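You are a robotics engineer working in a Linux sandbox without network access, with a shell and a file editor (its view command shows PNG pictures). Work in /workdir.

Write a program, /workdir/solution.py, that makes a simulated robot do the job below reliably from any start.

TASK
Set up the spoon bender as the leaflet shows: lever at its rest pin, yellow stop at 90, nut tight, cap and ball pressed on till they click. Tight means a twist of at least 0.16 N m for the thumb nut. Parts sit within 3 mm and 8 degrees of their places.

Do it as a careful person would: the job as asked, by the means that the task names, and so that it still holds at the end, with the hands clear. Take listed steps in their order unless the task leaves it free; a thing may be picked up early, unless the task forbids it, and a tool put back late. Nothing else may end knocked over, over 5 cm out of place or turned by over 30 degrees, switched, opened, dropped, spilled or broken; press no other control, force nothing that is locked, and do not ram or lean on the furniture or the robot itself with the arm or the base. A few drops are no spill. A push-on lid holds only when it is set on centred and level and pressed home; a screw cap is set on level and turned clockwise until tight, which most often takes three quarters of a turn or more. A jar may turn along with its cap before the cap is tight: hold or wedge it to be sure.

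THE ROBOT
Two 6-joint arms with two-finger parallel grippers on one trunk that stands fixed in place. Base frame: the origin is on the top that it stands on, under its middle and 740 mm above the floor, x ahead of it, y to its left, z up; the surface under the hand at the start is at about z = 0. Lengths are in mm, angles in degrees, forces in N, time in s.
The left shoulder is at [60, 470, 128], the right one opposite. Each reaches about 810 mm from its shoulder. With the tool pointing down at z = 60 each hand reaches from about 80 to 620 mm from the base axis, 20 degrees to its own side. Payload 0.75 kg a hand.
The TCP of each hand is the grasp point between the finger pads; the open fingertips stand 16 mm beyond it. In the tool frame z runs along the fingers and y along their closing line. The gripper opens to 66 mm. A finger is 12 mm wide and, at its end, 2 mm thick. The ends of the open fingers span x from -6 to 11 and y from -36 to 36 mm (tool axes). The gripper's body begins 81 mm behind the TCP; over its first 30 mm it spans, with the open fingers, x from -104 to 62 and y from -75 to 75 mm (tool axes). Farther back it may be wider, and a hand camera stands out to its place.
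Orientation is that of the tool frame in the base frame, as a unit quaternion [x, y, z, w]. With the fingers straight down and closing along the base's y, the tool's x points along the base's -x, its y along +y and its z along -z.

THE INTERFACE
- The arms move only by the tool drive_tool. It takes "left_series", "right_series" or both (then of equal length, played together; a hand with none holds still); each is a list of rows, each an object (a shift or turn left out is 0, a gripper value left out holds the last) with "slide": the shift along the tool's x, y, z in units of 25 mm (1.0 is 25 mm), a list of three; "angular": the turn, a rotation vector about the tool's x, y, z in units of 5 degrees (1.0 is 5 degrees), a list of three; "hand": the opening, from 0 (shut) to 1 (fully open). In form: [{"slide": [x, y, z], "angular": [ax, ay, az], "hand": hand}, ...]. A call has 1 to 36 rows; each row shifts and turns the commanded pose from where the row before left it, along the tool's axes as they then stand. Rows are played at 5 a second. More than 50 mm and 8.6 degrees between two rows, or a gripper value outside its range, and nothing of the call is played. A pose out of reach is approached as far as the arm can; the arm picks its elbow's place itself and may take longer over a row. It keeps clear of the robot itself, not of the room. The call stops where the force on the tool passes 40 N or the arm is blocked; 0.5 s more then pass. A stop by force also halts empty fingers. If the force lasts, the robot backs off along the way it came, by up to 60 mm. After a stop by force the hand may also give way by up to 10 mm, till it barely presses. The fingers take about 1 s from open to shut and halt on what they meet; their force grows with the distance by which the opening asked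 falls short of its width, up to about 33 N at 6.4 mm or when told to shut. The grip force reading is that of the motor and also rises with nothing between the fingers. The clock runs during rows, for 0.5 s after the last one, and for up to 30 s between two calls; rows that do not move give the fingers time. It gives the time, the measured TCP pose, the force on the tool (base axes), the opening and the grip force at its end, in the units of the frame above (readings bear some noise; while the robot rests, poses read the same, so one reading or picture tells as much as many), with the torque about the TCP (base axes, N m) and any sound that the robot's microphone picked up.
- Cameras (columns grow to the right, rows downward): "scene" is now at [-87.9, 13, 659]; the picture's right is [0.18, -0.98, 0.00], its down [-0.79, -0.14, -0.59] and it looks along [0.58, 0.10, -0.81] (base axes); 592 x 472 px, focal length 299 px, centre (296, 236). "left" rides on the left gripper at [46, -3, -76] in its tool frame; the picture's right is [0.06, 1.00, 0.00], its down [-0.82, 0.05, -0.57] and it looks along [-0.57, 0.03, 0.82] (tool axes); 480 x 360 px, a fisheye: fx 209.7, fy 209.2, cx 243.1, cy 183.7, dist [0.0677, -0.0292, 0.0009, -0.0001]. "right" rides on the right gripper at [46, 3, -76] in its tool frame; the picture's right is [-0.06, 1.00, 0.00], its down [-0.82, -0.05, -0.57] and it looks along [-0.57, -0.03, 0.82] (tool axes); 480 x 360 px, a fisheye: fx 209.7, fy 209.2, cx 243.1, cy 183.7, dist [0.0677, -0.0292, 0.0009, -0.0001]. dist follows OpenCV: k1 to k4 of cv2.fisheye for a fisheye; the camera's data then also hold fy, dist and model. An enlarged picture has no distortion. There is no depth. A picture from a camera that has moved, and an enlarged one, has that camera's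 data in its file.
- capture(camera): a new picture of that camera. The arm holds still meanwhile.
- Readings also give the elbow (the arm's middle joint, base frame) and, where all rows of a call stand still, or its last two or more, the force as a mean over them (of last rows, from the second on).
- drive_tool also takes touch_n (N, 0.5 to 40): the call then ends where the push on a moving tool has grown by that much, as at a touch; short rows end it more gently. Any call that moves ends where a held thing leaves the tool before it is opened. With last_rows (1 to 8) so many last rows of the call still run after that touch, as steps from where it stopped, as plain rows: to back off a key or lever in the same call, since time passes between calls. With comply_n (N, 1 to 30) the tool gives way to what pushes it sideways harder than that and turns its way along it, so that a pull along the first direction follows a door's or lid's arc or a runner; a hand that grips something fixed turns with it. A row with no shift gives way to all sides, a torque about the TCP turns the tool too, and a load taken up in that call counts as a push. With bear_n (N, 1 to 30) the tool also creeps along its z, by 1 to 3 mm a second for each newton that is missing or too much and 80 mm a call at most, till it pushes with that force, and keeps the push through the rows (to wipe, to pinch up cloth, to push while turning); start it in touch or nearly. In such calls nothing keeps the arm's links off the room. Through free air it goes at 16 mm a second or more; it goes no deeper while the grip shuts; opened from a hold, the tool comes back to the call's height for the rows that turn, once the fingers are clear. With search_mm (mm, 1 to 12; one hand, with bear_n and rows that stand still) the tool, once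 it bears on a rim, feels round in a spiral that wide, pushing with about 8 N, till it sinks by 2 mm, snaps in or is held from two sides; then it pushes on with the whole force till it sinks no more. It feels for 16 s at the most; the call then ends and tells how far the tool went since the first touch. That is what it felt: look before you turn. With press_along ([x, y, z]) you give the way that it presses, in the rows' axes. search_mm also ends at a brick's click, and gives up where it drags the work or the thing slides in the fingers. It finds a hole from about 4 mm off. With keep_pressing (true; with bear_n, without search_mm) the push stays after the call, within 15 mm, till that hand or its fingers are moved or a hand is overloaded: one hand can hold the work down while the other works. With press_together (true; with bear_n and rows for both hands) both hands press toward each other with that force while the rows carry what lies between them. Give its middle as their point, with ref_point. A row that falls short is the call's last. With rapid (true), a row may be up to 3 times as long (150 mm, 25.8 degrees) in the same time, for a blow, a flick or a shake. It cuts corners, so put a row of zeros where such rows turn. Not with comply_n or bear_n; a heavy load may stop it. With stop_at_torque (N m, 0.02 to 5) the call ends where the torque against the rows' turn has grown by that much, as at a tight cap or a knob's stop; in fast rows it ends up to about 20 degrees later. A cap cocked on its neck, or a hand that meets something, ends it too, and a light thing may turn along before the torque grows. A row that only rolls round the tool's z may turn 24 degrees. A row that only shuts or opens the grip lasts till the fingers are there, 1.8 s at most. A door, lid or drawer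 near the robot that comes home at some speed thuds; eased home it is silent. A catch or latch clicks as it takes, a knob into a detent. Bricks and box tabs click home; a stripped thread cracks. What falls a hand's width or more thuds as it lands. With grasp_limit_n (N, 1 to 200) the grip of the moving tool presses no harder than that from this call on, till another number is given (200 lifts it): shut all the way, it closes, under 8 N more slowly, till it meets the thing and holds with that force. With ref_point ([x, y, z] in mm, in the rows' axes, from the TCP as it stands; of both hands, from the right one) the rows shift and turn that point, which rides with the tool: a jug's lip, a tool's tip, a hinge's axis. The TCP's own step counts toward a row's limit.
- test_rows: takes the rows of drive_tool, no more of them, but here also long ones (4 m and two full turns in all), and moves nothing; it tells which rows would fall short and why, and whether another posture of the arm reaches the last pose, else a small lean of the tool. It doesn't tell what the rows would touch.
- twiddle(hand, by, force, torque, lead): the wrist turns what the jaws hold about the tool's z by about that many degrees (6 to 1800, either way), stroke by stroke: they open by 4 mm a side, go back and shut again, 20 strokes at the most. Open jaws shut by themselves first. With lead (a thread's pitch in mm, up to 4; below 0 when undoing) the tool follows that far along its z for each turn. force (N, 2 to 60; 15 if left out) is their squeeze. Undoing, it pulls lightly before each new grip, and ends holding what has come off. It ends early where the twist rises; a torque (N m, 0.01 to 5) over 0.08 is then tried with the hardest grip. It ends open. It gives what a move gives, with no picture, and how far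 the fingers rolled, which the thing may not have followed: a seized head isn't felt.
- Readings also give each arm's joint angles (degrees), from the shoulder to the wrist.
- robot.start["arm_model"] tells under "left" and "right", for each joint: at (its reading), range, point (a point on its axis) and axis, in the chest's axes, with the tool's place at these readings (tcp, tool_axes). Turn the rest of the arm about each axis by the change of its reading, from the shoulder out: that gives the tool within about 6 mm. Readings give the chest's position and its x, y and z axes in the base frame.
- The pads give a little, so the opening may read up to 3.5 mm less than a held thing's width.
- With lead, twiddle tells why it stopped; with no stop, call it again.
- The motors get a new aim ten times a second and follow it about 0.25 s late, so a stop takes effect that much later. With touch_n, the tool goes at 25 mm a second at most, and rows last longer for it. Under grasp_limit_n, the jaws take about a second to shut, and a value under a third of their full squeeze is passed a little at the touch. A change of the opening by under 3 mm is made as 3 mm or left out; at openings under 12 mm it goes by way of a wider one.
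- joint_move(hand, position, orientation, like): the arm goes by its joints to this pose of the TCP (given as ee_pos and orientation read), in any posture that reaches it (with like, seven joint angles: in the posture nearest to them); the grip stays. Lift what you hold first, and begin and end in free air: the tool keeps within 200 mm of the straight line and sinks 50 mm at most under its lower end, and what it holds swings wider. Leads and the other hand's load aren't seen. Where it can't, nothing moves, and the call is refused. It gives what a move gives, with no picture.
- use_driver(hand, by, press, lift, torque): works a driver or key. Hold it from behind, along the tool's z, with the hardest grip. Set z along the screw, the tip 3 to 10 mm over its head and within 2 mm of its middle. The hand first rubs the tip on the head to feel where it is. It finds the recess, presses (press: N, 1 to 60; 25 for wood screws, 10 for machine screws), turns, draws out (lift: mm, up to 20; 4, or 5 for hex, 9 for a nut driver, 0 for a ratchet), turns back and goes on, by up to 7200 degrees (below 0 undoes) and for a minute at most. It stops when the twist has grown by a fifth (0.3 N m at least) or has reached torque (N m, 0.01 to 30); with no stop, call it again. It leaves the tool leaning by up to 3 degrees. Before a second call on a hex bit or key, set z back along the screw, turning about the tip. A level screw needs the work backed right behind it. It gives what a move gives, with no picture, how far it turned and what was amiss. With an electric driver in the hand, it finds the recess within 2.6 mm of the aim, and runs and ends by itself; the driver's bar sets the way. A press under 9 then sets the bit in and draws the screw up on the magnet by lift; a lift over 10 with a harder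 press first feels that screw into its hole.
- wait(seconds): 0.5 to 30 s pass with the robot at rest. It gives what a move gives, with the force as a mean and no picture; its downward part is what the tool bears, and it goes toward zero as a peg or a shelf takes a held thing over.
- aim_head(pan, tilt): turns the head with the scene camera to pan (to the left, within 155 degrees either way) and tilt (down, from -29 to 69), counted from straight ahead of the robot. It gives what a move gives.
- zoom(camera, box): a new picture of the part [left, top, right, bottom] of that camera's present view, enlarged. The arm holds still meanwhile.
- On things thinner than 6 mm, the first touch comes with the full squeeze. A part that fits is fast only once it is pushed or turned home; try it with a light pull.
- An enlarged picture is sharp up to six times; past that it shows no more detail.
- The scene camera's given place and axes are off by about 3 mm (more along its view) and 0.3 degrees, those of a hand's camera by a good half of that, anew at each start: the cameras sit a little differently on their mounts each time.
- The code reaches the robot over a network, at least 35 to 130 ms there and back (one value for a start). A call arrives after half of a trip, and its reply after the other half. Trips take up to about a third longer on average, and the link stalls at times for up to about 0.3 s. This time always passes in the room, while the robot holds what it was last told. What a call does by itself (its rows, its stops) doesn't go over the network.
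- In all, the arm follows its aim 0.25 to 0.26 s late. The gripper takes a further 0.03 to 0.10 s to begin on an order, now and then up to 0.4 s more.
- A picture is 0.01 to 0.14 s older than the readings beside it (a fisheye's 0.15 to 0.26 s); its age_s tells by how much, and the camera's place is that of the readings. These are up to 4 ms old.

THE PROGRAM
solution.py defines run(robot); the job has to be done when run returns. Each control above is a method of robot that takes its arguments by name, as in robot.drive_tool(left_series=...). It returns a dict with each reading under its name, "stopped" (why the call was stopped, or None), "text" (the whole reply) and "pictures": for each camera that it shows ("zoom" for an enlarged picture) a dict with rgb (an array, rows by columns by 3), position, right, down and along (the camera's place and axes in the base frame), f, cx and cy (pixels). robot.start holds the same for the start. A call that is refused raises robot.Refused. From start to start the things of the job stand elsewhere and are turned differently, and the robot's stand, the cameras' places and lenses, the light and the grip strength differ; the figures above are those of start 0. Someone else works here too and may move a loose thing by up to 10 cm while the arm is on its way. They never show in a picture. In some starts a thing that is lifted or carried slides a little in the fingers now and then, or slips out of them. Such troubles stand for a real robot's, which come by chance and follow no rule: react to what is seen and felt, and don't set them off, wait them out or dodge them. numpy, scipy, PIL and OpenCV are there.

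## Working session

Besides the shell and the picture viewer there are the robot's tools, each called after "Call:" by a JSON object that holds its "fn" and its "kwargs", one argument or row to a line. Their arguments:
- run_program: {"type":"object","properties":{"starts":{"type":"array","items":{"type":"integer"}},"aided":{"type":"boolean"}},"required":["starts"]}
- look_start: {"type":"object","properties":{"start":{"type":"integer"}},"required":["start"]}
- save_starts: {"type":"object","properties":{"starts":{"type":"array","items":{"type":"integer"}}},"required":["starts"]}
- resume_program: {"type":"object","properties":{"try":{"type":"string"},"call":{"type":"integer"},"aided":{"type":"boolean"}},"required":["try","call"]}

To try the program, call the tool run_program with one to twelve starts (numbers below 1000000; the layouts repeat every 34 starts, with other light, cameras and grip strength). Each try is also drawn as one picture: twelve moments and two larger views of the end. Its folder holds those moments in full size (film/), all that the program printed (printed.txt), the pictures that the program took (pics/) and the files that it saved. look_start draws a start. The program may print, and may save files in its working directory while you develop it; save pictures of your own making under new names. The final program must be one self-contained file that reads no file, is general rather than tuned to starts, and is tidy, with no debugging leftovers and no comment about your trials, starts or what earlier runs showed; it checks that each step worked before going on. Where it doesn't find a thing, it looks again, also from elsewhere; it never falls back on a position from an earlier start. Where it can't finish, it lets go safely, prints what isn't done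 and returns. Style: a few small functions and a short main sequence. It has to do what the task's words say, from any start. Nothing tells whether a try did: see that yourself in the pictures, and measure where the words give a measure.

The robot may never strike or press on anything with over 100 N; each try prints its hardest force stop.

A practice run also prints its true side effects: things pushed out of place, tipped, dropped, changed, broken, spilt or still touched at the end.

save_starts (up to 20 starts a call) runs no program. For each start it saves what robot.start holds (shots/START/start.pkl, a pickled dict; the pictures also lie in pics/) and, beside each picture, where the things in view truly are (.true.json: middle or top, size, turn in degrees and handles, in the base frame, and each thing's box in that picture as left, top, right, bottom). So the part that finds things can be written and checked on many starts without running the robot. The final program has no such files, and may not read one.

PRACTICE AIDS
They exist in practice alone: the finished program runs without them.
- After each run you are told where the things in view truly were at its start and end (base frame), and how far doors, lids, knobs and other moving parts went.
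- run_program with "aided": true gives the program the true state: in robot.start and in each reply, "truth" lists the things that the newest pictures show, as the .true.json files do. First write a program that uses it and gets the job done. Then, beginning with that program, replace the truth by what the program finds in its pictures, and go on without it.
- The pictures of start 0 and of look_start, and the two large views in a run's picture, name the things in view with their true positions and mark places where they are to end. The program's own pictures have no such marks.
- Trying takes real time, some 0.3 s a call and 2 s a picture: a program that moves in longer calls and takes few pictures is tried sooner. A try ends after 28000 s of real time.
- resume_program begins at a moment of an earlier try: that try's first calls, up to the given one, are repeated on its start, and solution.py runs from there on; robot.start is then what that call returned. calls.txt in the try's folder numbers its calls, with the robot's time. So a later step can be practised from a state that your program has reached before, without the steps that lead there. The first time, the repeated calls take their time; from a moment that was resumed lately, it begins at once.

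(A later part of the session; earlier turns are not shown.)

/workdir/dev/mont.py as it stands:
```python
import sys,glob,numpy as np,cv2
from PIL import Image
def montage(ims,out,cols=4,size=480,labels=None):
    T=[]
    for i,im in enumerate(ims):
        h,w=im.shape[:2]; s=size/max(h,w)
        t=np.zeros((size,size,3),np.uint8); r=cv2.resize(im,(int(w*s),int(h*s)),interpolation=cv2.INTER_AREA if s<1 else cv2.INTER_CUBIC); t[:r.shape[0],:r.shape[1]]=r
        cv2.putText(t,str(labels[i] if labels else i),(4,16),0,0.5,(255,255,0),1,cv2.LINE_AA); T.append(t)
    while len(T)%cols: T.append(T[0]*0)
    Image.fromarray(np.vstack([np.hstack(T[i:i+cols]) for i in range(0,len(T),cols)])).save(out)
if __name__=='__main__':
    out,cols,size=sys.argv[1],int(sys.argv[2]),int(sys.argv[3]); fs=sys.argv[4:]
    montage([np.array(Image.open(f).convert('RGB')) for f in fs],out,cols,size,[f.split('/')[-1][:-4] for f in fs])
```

Call:
{"fn": "run_program", "kwargs": {
  "starts": [0,2,3,4],
  "aided": true
}}

```text
start 0: the program ran to its end; ended at 1015 s after 715 calls; force stops 3, the hardest at 49 N; side effects: none; picture: runs/023_start0/film.png
truly, at the start (base frame, mm): spacer ring middle [209.0, 100.0, 4.0], turned -155.0 degrees; bending lever middle [407.0, -8.0, 22.0], turned 2.0 degrees; forming die middle [191.0, 265.0, 12.0], turned 99.0 degrees; roller middle [458.0, 303.0, 12.0], turned 169.0 degrees; tall stop middle [592.0, -162.0, 29.0], turned 179.0 degrees; angle stop middle [428.0, -110.0, 25.0], turned -92.0 degrees; thumb nut middle [384.0, 300.0, 12.0], turned 30.0 degrees; push cap middle [194.0, 10.0, 8.0], turned -72.0 degrees; ball handle middle [449.0, 191.0, 15.0], turned 43.0 degrees; short tube middle [360.0, -170.0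, 10.0], turned 0.0 degrees; short stop rack middle [453.0, -111.0, 10.0], turned -92.0 degrees; long tube middle [400.0, -230.0, 10.0], turned 0.0 degrees; short tube middle [480.0, -170.0, 10.0], turned 0.0 degrees; long tube middle [380.0, -290.0, 10.0], turned 0.0 degrees; leaflet middle [609.0, 150.0, 133.0], turned -90.0 degrees
truly, at the end (base frame, mm): spacer ring middle [325.0, 180.0, 34.0], turned -4.0 degrees; bending lever middle [325.0, 108.0, 60.0], turned -90.0 degrees; forming die middle [325.0, 180.0, 60.0], turned -77.0 degrees; roller middle [325.0, 142.0, 60.0], turned 138.0 degrees; tall stop middle [289.0, 222.0, 43.0], turned 89.0 degrees; angle stop middle [386.0, 202.0, 35.0], turned 58.0 degrees; thumb nut middle [325.0, 180.0, 85.0], turned 2.0 degrees; push cap middle [325.0, 143.0, 81.0], turned 18.0 degrees; ball handle middle [325.0, 35.0, 73.0], turned 52.0 degrees; long tube middle [380.0, -290.0, 10.0], turned 0.0 degrees; long tube middle [400.0, -230.0, 10.0], turned 0.0 degrees; clamp bar middle [370.0, -690.0, 6.0], turned -90.0 degrees; leaflet middle [624.0, -490.0, 133.0], turned -90.0 degrees; short tube middle [360.0, -170.0, 10.0], turned 0.0 degrees; short tube middle [480.0, -170.0, 10.0], turned 0.0 degrees; locating stop middle [442.0, -757.0, 29.0], turned -90.0 degrees

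start 2: the program ran to its end; ended at 1133 s after 661 calls; force stops 0; side effects: none; picture: runs/023_start2/film.png
truly, at the start (base frame, mm): spacer ring middle [206.0, 421.0, 4.0], turned -53.0 degrees; bending lever middle [263.0, -54.0, 22.0], turned 0.0 degrees; forming die middle [108.0, 138.0, 12.0], turned -32.0 degrees; roller middle [420.0, 172.0, 12.0], turned 147.0 degrees; tall stop middle [418.0, -50.0, 29.0], turned 2.0 degrees; angle stop middle [277.0, -161.0, 21.0], turned -47.0 degrees; thumb nut middle [219.0, 266.0, 12.0], turned 36.0 degrees; push cap middle [120.0, -46.0, 8.0], turned 88.0 degrees; ball handle middle [176.0, 16.0, 15.0], turned 179.0 degrees; leaflet middle [574.0, -540.0, 133.0], turned -90.0 degrees; long tube middle [330.0, -340.0, 10.0], turned 0.0 degrees; long tube middle [350.0, -280.0, 10.0], turned 0.0 degrees; short tube middle [430.0, -220.0, 10.0], turned 0.0 degrees; short tube middle [310.0, -220.0, 10.0], turned 0.0 degrees; clamp bar middle [320.0, -740.0, 6.0], turned -90.0 degrees; locating stop middle [392.0, -807.0, 29.0], turned -90.0 degrees
truly, at the end (base frame, mm): spacer ring middle [275.0, 130.0, 34.0], turned 35.0 degrees; bending lever middle [275.0, 58.0, 60.0], turned -90.0 degrees; forming die middle [275.0, 130.0, 60.0], turned 51.0 degrees; roller middle [275.0, 93.0, 60.0], turned -167.0 degrees; tall stop middle [418.0, -50.0, 29.0], turned 2.0 degrees; angle stop middle [277.0, -161.0, 21.0], turned -47.0 degrees; thumb nut middle [275.0, 130.0, 85.0], turned 8.0 degrees; push cap middle [276.0, 66.0, 56.0], turned -167.0 degrees; ball handle middle [176.0, 16.0, 15.0], turned 179.0 degrees; long tube middle [330.0, -340.0, 10.0], turned 0.0 degrees; long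 tube middle [350.0, -280.0, 10.0], turned 0.0 degrees; short tube middle [310.0, -220.0, 10.0], turned 0.0 degrees; leaflet middle [574.0, -540.0, 133.0], turned -90.0 degrees; short tube middle [430.0, -220.0, 10.0], turned 0.0 degrees; short stop rack middle [410.0, -140.0, 10.0], turned -90.0 degrees; clamp bar middle [320.0, -740.0, 6.0], turned -90.0 degrees

start 3: the program ran to its end; ended at 1156 s after 754 calls; force stops 0; side effects: none; picture: runs/023_start3/film.png
truly, at the start (base frame, mm): spacer ring middle [445.0, 306.0, 4.0], turned -50.0 degrees; bending lever middle [364.0, 2.0, 22.0], turned -1.0 degrees; forming die middle [216.0, 433.0, 12.0], turned 117.0 degrees; roller middle [447.0, 116.0, 12.0], turned -93.0 degrees; tall stop middle [559.0, -155.0, 29.0], turned 151.0 degrees; angle stop middle [454.0, -49.0, 21.0], turned 27.0 degrees; thumb nut middle [246.0, 333.0, 12.0], turned -44.0 degrees; push cap middle [364.0, -74.0, 8.0], turned 104.0 degrees; ball handle middle [251.0, -85.0, 15.0], turned 136.0 degrees; leaflet middle [624.0, -490.0, 133.0], turned -90.0 degrees; long tube middle [380.0, -290.0, 10.0], turned 0.0 degrees; clamp bar middle [370.0, -690.0, 6.0], turned -90.0 degrees; long tube middle [400.0, -230.0, 10.0], turned 0.0 degrees; locating stop middle [442.0, -757.0, 29.0], turned -90.0 degrees; locating stop middle [498.0, -757.0, 29.0], turned -90.0 degrees; short tube middle [360.0, -170.0, 10.0], turned 0.0 degrees
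truly, at the end (base frame, mm): spacer ring middle [325.0, 180.0, 34.0], turned 98.0 degrees; bending lever middle [325.0, 108.0, 60.0], turned -90.0 degrees; forming die middle [325.0, 180.0, 60.0], turned 28.0 degrees; roller middle [324.0, 143.0, 60.0], turned -3.0 degrees; tall stop middle [289.0, 222.0, 43.0], turned -26.0 degrees; angle stop middle [386.0, 202.0, 35.0], turned 88.0 degrees; thumb nut middle [325.0, 180.0, 85.0], turned -156.0 degrees; push cap middle [325.0, 143.0, 81.0], turned -106.0 degrees; ball handle middle [325.0, 35.0, 73.0], turned 89.0 degrees; long tube middle [380.0, -290.0, 10.0], turned 0.0 degrees; long tube middle [400.0, -230.0, 10.0], turned 0.0 degrees; clamp bar middle [370.0, -690.0, 6.0], turned -90.0 degrees; leaflet middle [624.0, -490.0, 133.0], turned -90.0 degrees; short tube middle [360.0, -170.0, 10.0], turned 0.0 degrees; short tube middle [480.0, -170.0, 10.0], turned 0.0 degrees; locating stop middle [442.0, -757.0, 29.0], turned -90.0 degrees

start 4: the program ran to its end; ended at 1042 s after 724 calls; force stops 2, the hardest at 50 N; side effects: none; picture: runs/023_start4/film.png
truly, at the start (base frame, mm): spacer ring middle [275.0, 429.0, 4.0], turned 99.0 degrees; bending lever middle [283.0, 52.0, 22.0], turned -11.0 degrees; forming die middle [207.0, 194.0, 12.0], turned 159.0 degrees; roller middle [353.0, 389.0, 12.0], turned 21.0 degrees; tall stop middle [539.0, -31.0, 29.0], turned -87.0 degrees; angle stop middle [521.0, 55.0, 21.0], turned -59.0 degrees; thumb nut middle [474.0, 351.0, 12.0], turned -135.0 degrees; push cap middle [181.0, -19.0, 8.0], turned 44.0 degrees; ball handle middle [370.0, -60.0, 15.0], turned -116.0 degrees; leaflet middle [624.0, -440.0, 133.0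], turned -90.0 degrees; clamp bar middle [370.0, -640.0, 6.0], turned -90.0 degrees; leaflet middle [616.0, 330.0, 133.0], turned -92.0 degrees; locating stop middle [442.0, -707.0, 29.0], turned -90.0 degrees; long tube middle [380.0, -240.0, 10.0], turned 0.0 degrees; square stop rack middle [470.0, -735.0, 12.0], turned -90.0 degrees; locating stop middle [442.0, -763.0, 29.0], turned -90.0 degrees
truly, at the end (base frame, mm): spacer ring middle [325.0, 230.0, 34.0], turned 99.0 degrees; bending lever middle [324.0, 159.0, 60.0], turned -91.0 degrees; forming die middle [325.0, 230.0, 60.0], turned -68.0 degrees; roller middle [325.0, 193.0, 60.0], turned 109.0 degrees; tall stop middle [289.0, 272.0, 43.0], turned -147.0 degrees; angle stop middle [386.0, 252.0, 35.0], turned 90.0 degrees; thumb nut middle [325.0, 230.0, 85.0], turned -130.0 degrees; push cap middle [324.0, 193.0, 81.0], turned -108.0 degrees; ball handle middle [323.0, 85.0, 73.0], turned 94.0 degrees; long tube middle [380.0, -240.0, 10.0], turned 0.0 degrees; clamp bar middle [370.0, -640.0, 6.0], turned -90.0 degrees; leaflet middle [624.0, -440.0, 133.0], turned -90.0 degrees; leaflet middle [616.0, 330.0, 133.0], turned -92.0 degrees; long tube middle [400.0, -180.0, 10.0], turned 0.0 degrees; locating stop middle [442.0, -707.0, 29.0], turned -90.0 degrees; short tube middle [360.0, -120.0, 10.0], turned 0.0 degrees
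```

```bash
cd /workdir; python3 dev/sum.py 023
```

```text
##### 023_start0
spacer ring 0 @32: <l 0/0> h3 h1 S-0.3 z-0.1
bending lever 0 @135: <l 0/0> h1 h1 S-1.1 z0.2 L2.09 L-0.38
forming die 0 @217: <l 0/0> h2 h1 S-0.1 z0.5
thumb nut 0 @266: <l 0/0> h2 h1 S9.1|105|||||| #257 : tq|255 T(-118.5,0.09,0.49) z1.1 L-0.44
roller 0 @447: <l 0/0> h1 L-0.42(0.35) h0 S-0.5 L-0.47 z0.6
push cap 0 @494: <l 0/0> h1 L-0.48(0.37) h1 S0.4 L-0.40(0.37) z0.8 #372 snap P [ 3.06 -3.54 -0.71] [-3.6, 4.3, 23.7] L-0.46 z0.2
ball handle 0 @563: <l 60/25> h2(0.55) h0(0.47) <l 0/0> h3 L-0.28 h1 S3.4 L-1.17 z0.3 P [ 2.48 -1.78 0.95] [-4.6, 5.9, 30.8] #464 : F 47 N P [ 4.04 -1.62 2.03] [-1.1, 1.6, 1.9] #465 : F 49 N P [ 5.11 -2.15 2.1 ] [-1.5, 3.2, 2.0] L-0.39 z0.5 !!ball handle is not fast on its seat
ball handle 1 @691: L0.34(0.25) !!lever is not seen on its post
ball handle 2 @700: V[(handle,(355,40,0,0))] !!no hand can get at ball handle
ball handle 3 @700: L-0.24(0.40) z1.0 L-0.24(0.43) z0.3 #524 snap, : F 48 N P [ 0.08 -2.87 1.01] [0.3, 1.4, -0.2] L0.07(0.42) z-0.5 L0.04(0.41)
angle stop 0 @769: <r 0/0> h1 h0 <l 0/0> h1 h1 S1.1 z2.0
tall stop 0 @868: <r 15/15> !!fingers met something beside tall stop #619 right hand out of reach, approached as far as arm can: row 6 (row 
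tall stop 1 @889: c(v101 0.12) z14.5~2 V[(stop,(592,-156,-1,0))] <r 15/15> h2 h1 <l 0/0> h2 h3 S-2.6~3 z0.3 L-0.02(0.38) !!The spoon bender is set up.
JUDGE spac 0.0 bend 0.5 form 0.0 thum 0.5 roll 0.5 push 0.5 ball 0.3 angl 0.2 tall 0.1
##### 023_start2
spacer ring 0 @30: <l 0/0> h1 h1 S0.2 z-0.1
bending lever 0 @126: <l 0/0> h1 h1 S-0.9 z0.1 L2.85 L-0.26
forming die 0 @225: <l 0/0> h1 h0 S-0.0 z0.4
thumb nut 0 @270: <l 0/0> h1 h0 S7.8|112|||||| #260 : tq|244 T(-129.1,0.1,0.56) z0.3 L-0.29
roller 0 @452: <l 0/0> h2 L-0.43 h1 S-0.2 L-0.32 z1.0
push cap 0 @502: <l 0/0> h2 L-0.29 h0 S5.4~4 #352 left went: [0.1, 0.0, -1.1] S3.5~4 L-0.11 c(v61 0.52) z2.0~4 P [ 4.05 -6.03 3.71] [0.8, -4.1, 13.6] L-0.17 c(v63 0.50) z8.6~2 !!push cap is not fast on its seat
push cap 1 @585: L-0.09 c(v65 0.42) z3.6~4 <l 0/0> c(v67 0.33) !!push cap is not where it was seen
push cap 2 @602: V[] !!push cap is not found
push cap 3 @643: L-0.08 c(v82 0.39) z-0.6~4 V[] !!push cap is not found
push cap 4 @724: V[] !!push cap is not found
push cap 5 @793: L0.02 c(v112 0.42) z0.2~4 <l 0/0> c(v114 0.30) !!push cap is not where it was seen
push cap 6 @836: V[] !!push cap is not found
push cap 7 @877: L-0.08 c(v129 0.38) z3.8~4 V[] !!push cap is not found
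push cap 8 @958: V[] !!push cap is not found
push cap 9 @1026: L0.01 c(v159 0.36) z1.7~4 V[] !!push cap is not found !!Not done: push cap, ball handle, angle stop, tall stop
##### 023_start3
spacer ring 0 @31: <l 0/0> h2 h1 S-0.2 z-0.6
bending lever 0 @139: <l 0/0> h2 h0 S30.6~3 #111 left went: [1.4, 2.6, -29.6], : sank S-2.0~4 z0.2 L9.19 L-1.02 L-0.57
forming die 0 @255: <l 0/0> #177 left hand out of reach, approached as far as arm can: "row 1 (row  !!fingers met something beside forming die
forming die 1 @276: c(v36 0.24) z-0.3 V[(die,(216,430,0,0))] <l 0/0> h1 h0 S-0.8 z-0.3
thumb nut 0 @338: <l 0/0> h1 h1 S7.4|91|| #272 : DROP|||| #301 : tq|279 T(-141.7,0.06,0.39) z-0.1 L-0.57
roller 0 @521: <l 0/0> h3 L-0.58 h1 S-0.3 L-0.68 z0.6
push cap 0 @575: <r 0/0> h1 h0 <l 0/0> h1 L-0.61 h1 S0.1 L-0.63(0.34) z2.0 #439 snap P [ 1.46 0.08 -1.92] [-3.1, 3.2, 21.4] L-0.67(0.35) z-0.1
ball handle 0 @689: <r 55/26> h1 h1 <l 0/0> h2 L-0.66 h2 S0.0 L-0.57(0.29) z0.3 #530 snap P [ 1.06 -1.54 -0.1 ] [-3.9, 6.0, 30.1] L-0.15(0.32) z-0.7 L0.05(0.39)
angle stop 0 @824: <r 5/5> h2 h0 <l 0/0> h1 h1 S0.7 z1.7
tall stop 0 @923: <r 10/10> c(v99 0.40) !!tall stop is not where it was seen #615 right hand out of reach, approached as far as arm can: row 4 (row 
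tall stop 1 @934: c(v100 0.07) z10.4 V[(stop,(580,-159,58,180))] <r 150/30> c(v104 0.52) !!tall stop is not where it should be in hand
tall stop 2 @949: V[(stop,(184,-7,12,90))] <r 60/33> c(v108 0.58) h3 h1 <l 0/0> h2 h1 S-0.3 z1.3 L0.09(0.39) !!The spoon bender is set up.
JUDGE spac 0.0 bend 0.5 form 0.0 thum 0.5 roll 1.0 push 0.5 ball 0.3 angl 0.2 tall 0.1
##### 023_start4
spacer ring 0 @28: <l 0/0> #49 : F 50 N !!fingers met something beside spacer ring
spacer ring 1 @106: c(v16 0.15) z37.8~2 <l 0/0> #77 : F 42 N h2 h0 S-1.1 z-1.8
bending lever 0 @210: <l 0/0> h1 h3 S-0.9 z0.3 L4.21 L-0.23
forming die 0 @299: <l 0/0> h1 h1 S-0.3 z0.1
thumb nut 0 @344: <l 0/0> h1(0.59) h2 S5.8|97|||||| #291 : tq|288 T(-116.1,0.03,0.09) #311 : tq|41 T(-126.4,0.01,0.37) z-0.1 L-0.23
roller 0 @541: <l 0/0> h1 L-0.23 h1 S-0.6 L-0.33 z0.6
push cap 0 @587: <l 0/0> h2 L-0.08 h1 S0.4 L-0.23 z0.8 #422 snap P [ 1.78 -0.57 -0.25] [-5.5, 4.9, 28.8] L0.22 z-0.1
ball handle 0 @649: <l 55/25> h1 !!a pose is out of reach
ball handle 1 @703: L0.12 c(v72 0.16) z19.8~3 V[(handle,(204,29,11,81))] <r 40/41> h2 h1 <l 0/0> h4 L0.18 h1 S0.7 L0.29(0.29) z0.2 #557 snap P [ 1.44 -1.74 0.92] [-4.2, 4.8, 25.9] L0.66(0.32) z-1.0 L0.84(0.42) L-0.85(0.40)
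angle stop 0 @880: <l 15/15> h1 h2 S1.8 z1.9
tall stop 0 @933: <r 25/25> h1 h4r4 <l 0/0> h2 h2 S-1.6~3 z-0.0 L-0.87(0.41) !!The spoon bender is set up.
JUDGE spac 0.0 bend 1.0 form 0.0 thum 0.5 roll 0.5 push 1.0 ball 1.7 angl 0.2 tall 0.1
```

```bash
cd /workdir; grep -A3 "# 177" runs/023_start3/log.txt | cut -c1-200;  sed -n '/== push cap 0/,/== push cap 1/p' runs/023_start2/log.txt | cut -c1-130 | head -14; shopt -s nullglob; ls runs/023_start2/v05[6-9]*jpg runs/023_start2/v06[0-3]*jpg | xargs -n1 basename | tr '\n' ' '; python3 dev/mont.py view/m.png 4 360 runs/023_start2/v05[6-9]*held*.jpg runs/023_start2/v060*held*.jpg runs/023_start2/v06[13]*close*.jpg runs/023_start3/v099*.jpg runs/023_start3/v104*.jpg runs/023_start3/v108*.jpg runs/023_start0/v06[6-8]*held*
```

```text
   # 177 {'left hand out of reach, approached as far as the arm can': "row 1 (row 1: the arm would meet the robot's body; short by 9.0 mm and"}
PRINT the fingers met something beside the forming die
state 179 forming die
== forming die 1 t 276.6
== push cap 0 t 502.9
 take left w 18 slant 0 tilt 0 to [275.04  92.9   72.94] 0
  close v56 sup 0.84
  moved [-0.68  2.18 -0.14] [0.02 0.01 0.  ]
  held v57 sup 0.87 [ 2.03 -0.17 19.96] [ 1.   -0.63  1.28  0.29 -0.5   0.  ] w 16.9
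  lever -0.29 v59 sup 0.51
  held v60 sup 0.76 [ 2.04 -0.12 19.87] [-0.01  0.05  0.08 -0.57 -0.3  -0.  ] w 16.9
  entry [ 0.39 -0.08 11.47] [ 0.04 -0.14 -0.29]
  stuck [ 0.56 -3.79  5.42] [-2.0, 0.2, 14.9] 16.9
   # 352 {'the left tool went since the first touch': '[0.1, 0.0, -1.1]'}
  stuck [ 0.66 -3.77  3.46] [-1.4, 8.5, 20.7] 16.9
  lever -0.11 v62 sup 0.47
  close v61 sup 0.52
  seat [ 3.71 -0.21  2.   -0.01  0.    0.  ]
v056_close_push_cap.jpg v057_held_push_cap.jpg v058_lever.jpg v059_lever.jpg v060_held_push_cap.jpg v061_close_push_cap.jpg v061_lever.jpg v062_lever.jpg v063_close_push_cap.jpg v063_lever.jpg 
```

View /workdir/view/m.png

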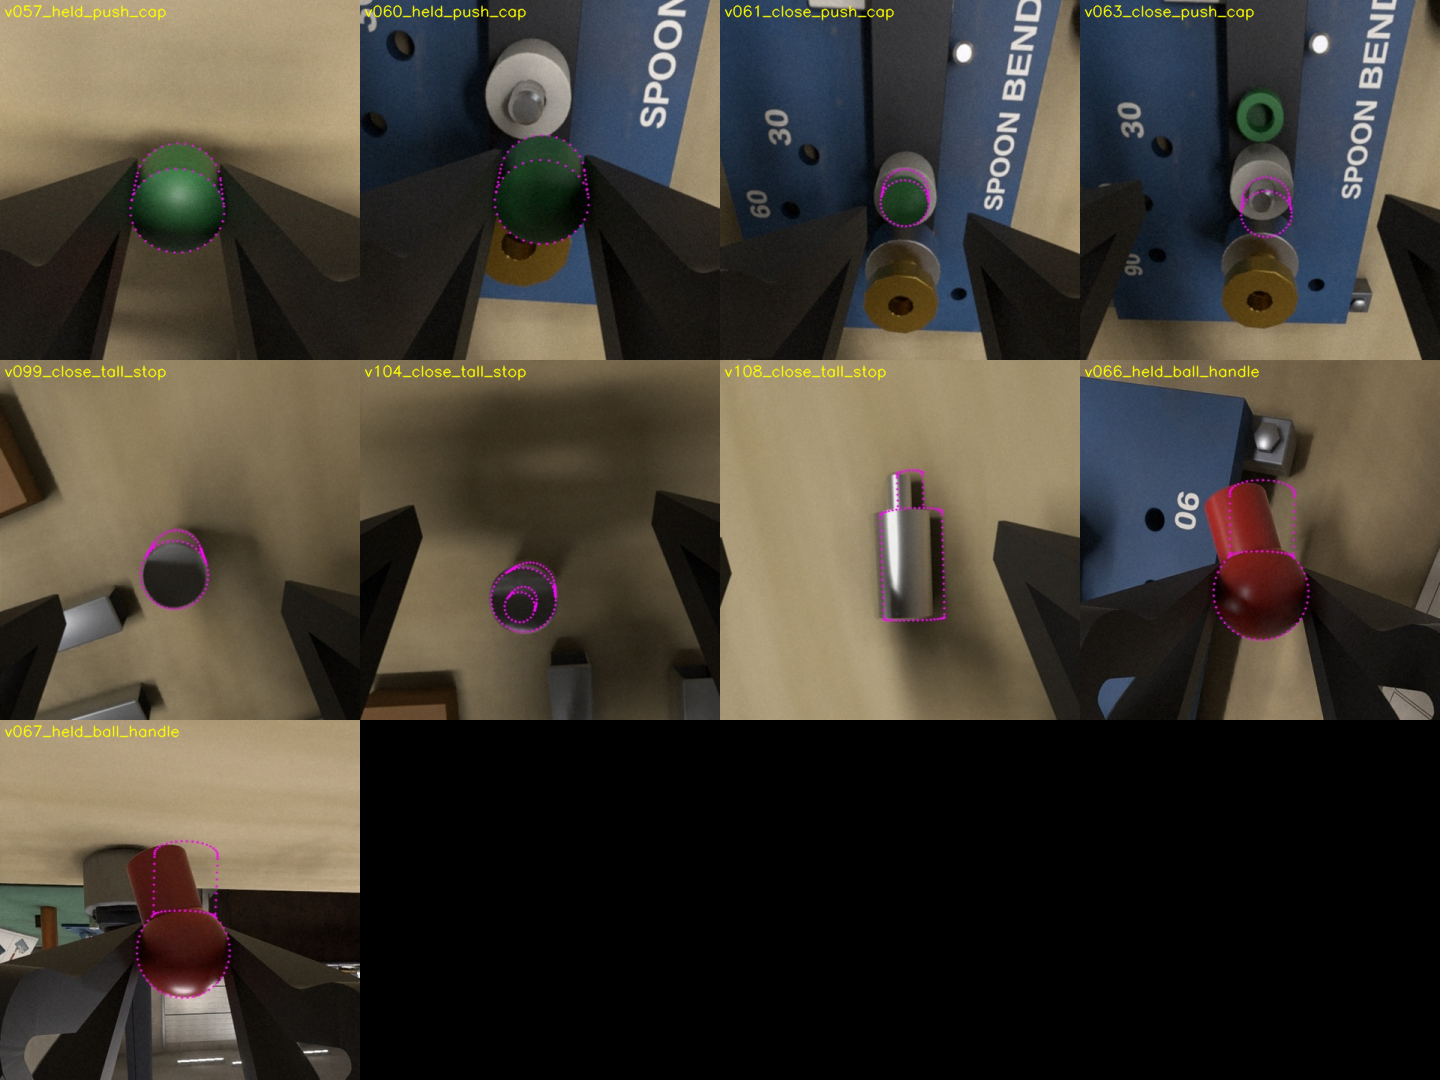

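```bash
cd /workdir; ls; ls dev dev/src; wc -l dev/src/*; cat dev/src/a_geometry.py dev/src/b_shapes.py
```

```text
dev
pics
runs
shots
solution.py
start0
view
dev:
V.pkl
V2.pkl
base.py
build.sh
cl.py
ed.py
err1.py
err2.py
findtest.py
fitf.py
fitp.py
fitp2.py
fr.py
geo.py
hooks.py
kin.py
mont.py
mos.py
none.py
p2.py
p3.py
p4.py
p5.py
p6.py
p7.py
p8.py
plantest.py
plate0.py
plate1.py
plate2.py
room.py
sol.py
sol_prev.py
src
sum.py
surv.py
truthw.py
x1.py

dev/src:
a_geometry.py
b_shapes.py
c_vision.py
d_arm.py
e_world.py
f_find.py
g_plan.py
h_hands.py
i_job.py
   84 dev/src/a_geometry.py
  167 dev/src/b_shapes.py
  124 dev/src/c_vision.py
  158 dev/src/d_arm.py
  148 dev/src/e_world.py
  190 dev/src/f_find.py
  137 dev/src/g_plan.py
  140 dev/src/h_hands.py
  188 dev/src/i_job.py
 1336 total
"""Sets up the spoon bender as its leaflet shows.

Poses are 4 x 4 matrices in the base frame; lengths are in mm and angles in degrees.
The arms calibrate themselves on the blue plate, every part is measured by fitting its
outline to camera pictures, and every step is checked before the next one begins.
"""
import itertools
from collections import namedtuple
from functools import cached_property

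import cv2
import numpy as np
from numpy.linalg import inv, norm
from scipy.ndimage import gaussian_filter, map_coordinates
from scipy.optimize import least_squares
from scipy.spatial import cKDTree
from scipy.spatial.transform import Rotation


class Trouble(Exception):
    """A step went wrong; the caller may try it again."""


# ---------------------------------------------------------------- poses

def shift(x=0.0, y=0.0, z=0.0):
    pose = np.eye(4)
    pose[:3, 3] = x, y, z
    return pose


def turn(axis, angle):
    i, j = {"x": (1, 2), "y": (2, 0), "z": (0, 1)}[axis]
    c, s = np.cos(np.radians(angle)), np.sin(np.radians(angle))
    pose = np.eye(4)
    pose[i, i], pose[i, j], pose[j, i], pose[j, j] = c, -s, s, c
    return pose


def placed(pose, point):
    """The same orientation at another point."""
    pose = pose.copy()
    pose[:3, 3] = point
    return pose


def nudge(step):
    """The pose for a shift and a rotation vector."""
    pose = shift(*step[:3])
    pose[:3, :3] = cv2.Rodrigues(np.radians(step[3:]))[0]
    return pose


def step_between(a, b):
    """Shift and rotation vector that lead from a to b, in a's axes."""
    pose = inv(a) @ b
    return np.r_[pose[:3, 3], Rotation.from_matrix(pose[:3, :3]).as_rotvec(degrees=True)]


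def carry(pose, points):
    return np.asarray(points, float) @ pose[:3, :3].T + pose[:3, 3]


def heading(vector):
    return np.degrees(np.arctan2(vector[1], vector[0]))


def lean(vector):
    """Angle between a unit vector and the vertical."""
    return np.degrees(np.arccos(np.clip(vector[2], -1, 1)))


def pointing(axis):
    """The orientation with its z along an axis and its y level."""
    return turn("z", heading(axis)) @ turn("y", lean(axis / norm(axis)))


def grid(half, pitch):
    """Points of a disc in the xy plane."""
    line = np.arange(-int(half / pitch), int(half / pitch) + 1) * pitch
    points = np.array(np.meshgrid(line, line, [0.0])).reshape(3, -1).T
    return points[norm(points, axis=1) <= half]


# ---------------------------------------------------------------- shapes
# Called with the place of an eye, a shape gives its visible edges: points, tangents and cues.

ANY, BLUE, LIGHT = range(3)          # an edge is any change, or a rise in blueness or lightness


def segment(a, b, count):
    a, b = np.array(a, float), np.array(b, float)
    points = a + (np.arange(count)[:, None] + 0.5) / count * (b - a)
    return points, np.tile((b - a) / norm(b - a), (count, 1))


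def circle(radius, z, count, centre=(0, 0)):
    angle = -np.arange(count) * 2 * np.pi / count
    c, s = np.cos(angle), np.sin(angle)
    return np.c_[centre[0] + radius * c, centre[1] + radius * s, 0 * c + z], np.c_[s, -c, 0 * c]


def joined(pieces, cue=ANY):
    points, tangents = (np.vstack(column) for column in zip(*pieces))
    return points, tangents, np.full(len(points), cue)


def unhidden(solid, edges, eye):
    rays = eye - edges[0]
    steps = np.geomspace(0.7, 60, 12)[:, None, None] * rays / norm(rays, axis=1, keepdims=True)
    free = solid.distance(edges[0] + steps).min(0) > -0.05
    return [column[free] for column in edges]


class Box:
    def __init__(self, low, high):
        self.low, self.high = np.array(low, float), np.array(high, float)

    def distance(self, points):
        gaps = np.maximum(self.low - points, points - self.high)
        return norm(np.maximum(gaps, 0), axis=-1) + np.minimum(gaps.max(-1), 0)

    def rim(self, eye, pitch):
        """Its outline, counter-clockwise: the foot of the sides that face the eye, else their top."""
        (x0, y0, foot), (x1, y1, top) = self.low, self.high
        corners = [(x0, y0), (x1, y0), (x1, y1), (x0, y1)]
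        heights = np.where([eye[1] < y0, eye[0] > x1, eye[1] > y1, eye[0] < x0], foot, top)
        return [segment((*a, z), (*b, z), int(norm(np.subtract(a, b)) / pitch) + 6)
                for a, b, z in zip(corners, corners[1:] + corners[:1], heights)]

    def __call__(self, eye):
        return joined(self.rim(eye, 12))

    def filled(self, pitch):
        axes = [np.linspace(a, b, int((b - a) / pitch) + 2) for a, b in zip(self.low, self.high)]
        return np.array(np.meshgrid(*axes)).reshape(3, -1).T


class Turned:
    """Stacked cylinders (radius, foot, top), perhaps with a bore (radius, mouths) and a ball (radius, z)."""

    def __init__(self, cylinders, bore=(0,), ball=(0, 0)):
        self.cylinders, self.bore, self.ball = cylinders, bore, ball

    def distance(self, points):
        rho, z = norm(points[..., :2], axis=-1), points[..., 2]
        gaps = [np.maximum(rho - r, np.maximum(foot - z, z - top)) for r, foot, top in self.cylinders]
        return np.min(gaps + [np.hypot(rho, z - self.ball[1]) - self.ball[0]], axis=0)

    def __call__(self, eye):
        edges, (bore, *mouths) = [], self.bore
        for r, foot, top in self.cylinders:
            edges += [circle(r, z, int(3 * r) + 8) for z in (foot, top)]
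            aside = np.arccos(min(r / norm(eye[:2]), 1))
            for angle in np.radians(heading(eye)) + np.array([-aside, aside]):
                x, y = r * np.cos(angle), r * np.sin(angle)
                edges.append(segment((x, y, foot), (x, y, top), int((top - foot) / 2.5) + 1))
        edges += [circle(bore, z, 20) for z in mouths]
        if self.ball[0]:
            sine = self.ball[0] / norm(eye - [0, 0, self.ball[1]])
            frame = shift(z=self.ball[1]) @ pointing(eye - [0, 0, self.ball[1]])
            points, tangents = circle(self.ball[0] * np.sqrt(1 - sine ** 2), self.ball[0] * sine, 50)
            edges.append((carry(frame, points), tangents @ frame[:3, :3].T))
        return unhidden(self, joined(edges), eye)


class Lever:
    """A bar with its hole at the origin, and the pins for the roller and the ball on its x axis."""
    bar = Box((-17, -15, 0), (160, 15, 10))
    pins = {37.5: Turned([(5, 10, 43)]), 145: Turned([(5, 10, 29)])}

    def distance(self, points):
        gaps = [pin.distance(points - [x, 0, 0]) for x, pin in self.pins.items()]
        return np.min(gaps + [self.bar.distance(points)], axis=0)

    def __call__(self, eye):
        edges = [circle(6.35, 10, 24)] + self.bar.rim(eye, 6)
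        for x, pin in self.pins.items():
            points, tangents, _ = pin(eye - [x, 0, 0])
            edges.append((points + [x, 0, 0], tangents))
        return unhidden(self, joined(edges), eye)


# The plate's frame: origin at the foot of the post, x along the resting lever.
PLATE_TOP = 30.0
PLATE, PAD = Box((-75, -60, 0), (140, 95, 0)), Box((102, -16, 0), (128, 40, 8))
HOLES = {"90": (-22.2, 61.1), "60": (11.3, 64.0), "30": (41.8, 49.8), "lone": (-42, -36)}
PLATE_SOLIDS = [Box((-75, -60, -30), (140, 95, 0)), PAD, Box((-6, -6, 0), (6, 6, 55)),
                Box((84, -24.5, 0), (92, -16.5, 22))]


def plate_shape(eye):
    edges = PLATE.rim(eye, 4) + [(points, -tangents) for points, tangents in PAD.rim(eye, 8)]
    holes = [circle(5.2, 0, 20, centre) for centre in HOLES.values()]
    return [np.concatenate(pair) for pair in zip(joined(edges, BLUE), joined(holes, LIGHT))]


# A grip: a frame between the pads, the width there, the turns about that frame's z that suit it,
# how far the fingertips reach past the frame, and the frame's place along the tool's x.
TIP, PAD_MIDDLE = 17.0, 2.5
Grip = namedtuple("Grip", "frame width spins reach middle", defaults=[range(0, 360, 15), 7, PAD_MIDDLE])
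BALL_GRIPS = [Grip(shift(z=33.5), 33, reach=9), Grip(shift(z=9), 22, (0, 180)),
              Grip(shift(z=25) @ turn("y", -90), 50, (90, 270)),
              Grip(shift(z=33.5) @ turn("y", -90), 33, (-28, -14, 14, 28, 152, 166, 194, 208))]

# A part sits at `seat` on the plate or the lever, `depth` below where it first meets its pin or hole;
# without turning or pressing it comes nearer than `loose` to its seat. They are in the leaflet's order.
Part = namedtuple("Part", "shape height grips on seat depth loose", defaults=[4])
LEVER, NUT, CAP, BALL = "bending lever", "thumb nut", "push cap", "ball handle"
PARTS = {
    "spacer ring": Part(Turned([(16.9, 0, 8)], (6.35, 0, 8)), 8, [Grip(shift(z=8), 34)],
                        "plate", shift(), 55),
    LEVER: Part(Lever(), 44, [Grip(shift(37.5, 0, 19.5), 10, (90, 270))],
                "plate", shift(z=8) @ turn("z", 4), 47),
    "forming die": Part(Turned([(18, 0.3, 23.7)], (6.35, 0.3, 23.7)), 24, [Grip(shift(z=13), 36, reach=9)],
                        "plate", shift(z=18), 37),
    NUT: Part(Turned([(8.7, 0, 14), (15.6, 14, 23.8)], (5.3, 0, 23.8)), 24,
              [Grip(shift(z=20), 30.5, middle=0), Grip(shift(z=5), 17.4, reach=4)],
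              "plate", shift(z=42.5), 12.5, 11),
    "roller": Part(Turned([(13, 0.3, 23.7)], (5.3, 0.3, 23.7)), 24, [Grip(shift(z=13), 26)],
                   LEVER, shift(37.5, 0, 10), 34),
    CAP: Part(Turned([(9, 0, 13)], (5.3, 0)), 16, [Grip(shift(z=9), 18, reach=5)],
              LEVER, shift(37.5, 0, 35), 9),
    BALL: Part(Turned([(11, 0, 21)], (5.3, 0), (16.5, 33.5)), 50, BALL_GRIPS,
               LEVER, shift(145, 0, 10), 20),
    "angle stop": Part(Turned([(5, 0.6, 16), (7.9, 16, 41)]), 42, [Grip(shift(z=30), 16, reach=9)],
                       "plate", shift(*HOLES["90"], -16), 16),
    "tall stop": Part(Turned([(5, 0.6, 16), (12, 16, 57)]), 58, [Grip(shift(z=37), 24, reach=13)],
                      "plate", shift(*HOLES["lone"], -16), 16),
}


# The hand, in the tool's frame.
HAND_BODY = np.vstack([box.filled(25) for box in (
    Box((-30, -75, -120), (30, 75, -81)), Box((-108, -25, -145), (-55, 25, -81)),
    Box((45, -12, -90), (62, 12, -68)), Box((-35, -35, -225), (35, 35, -150)))])


def finger_corners(width, back):
    """The corners of both fingers' cross-sections at some distance from their tips."""
    xs, ys = (-2 - 0.36 * min(back, 60), 7.7 + 0.2 * back), (0.1 * back - 0.1, 2.9 + 0.42 * min(back, 66))
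    return np.array([[x, side * (width / 2 + y), TIP - back] for side in (-1, 1) for y in ys for x in xs])


def finger_shape(width):
    tip, neck = finger_corners(width, 0), finger_corners(width, 26)
    edges = [segment(tip[k + a], other[k + b], 14) for k in (0, 4)
             for a, other, b in ((0, tip, 1), (0, neck, 0), (3, neck, 3))]
    return lambda eye: joined(edges)
```

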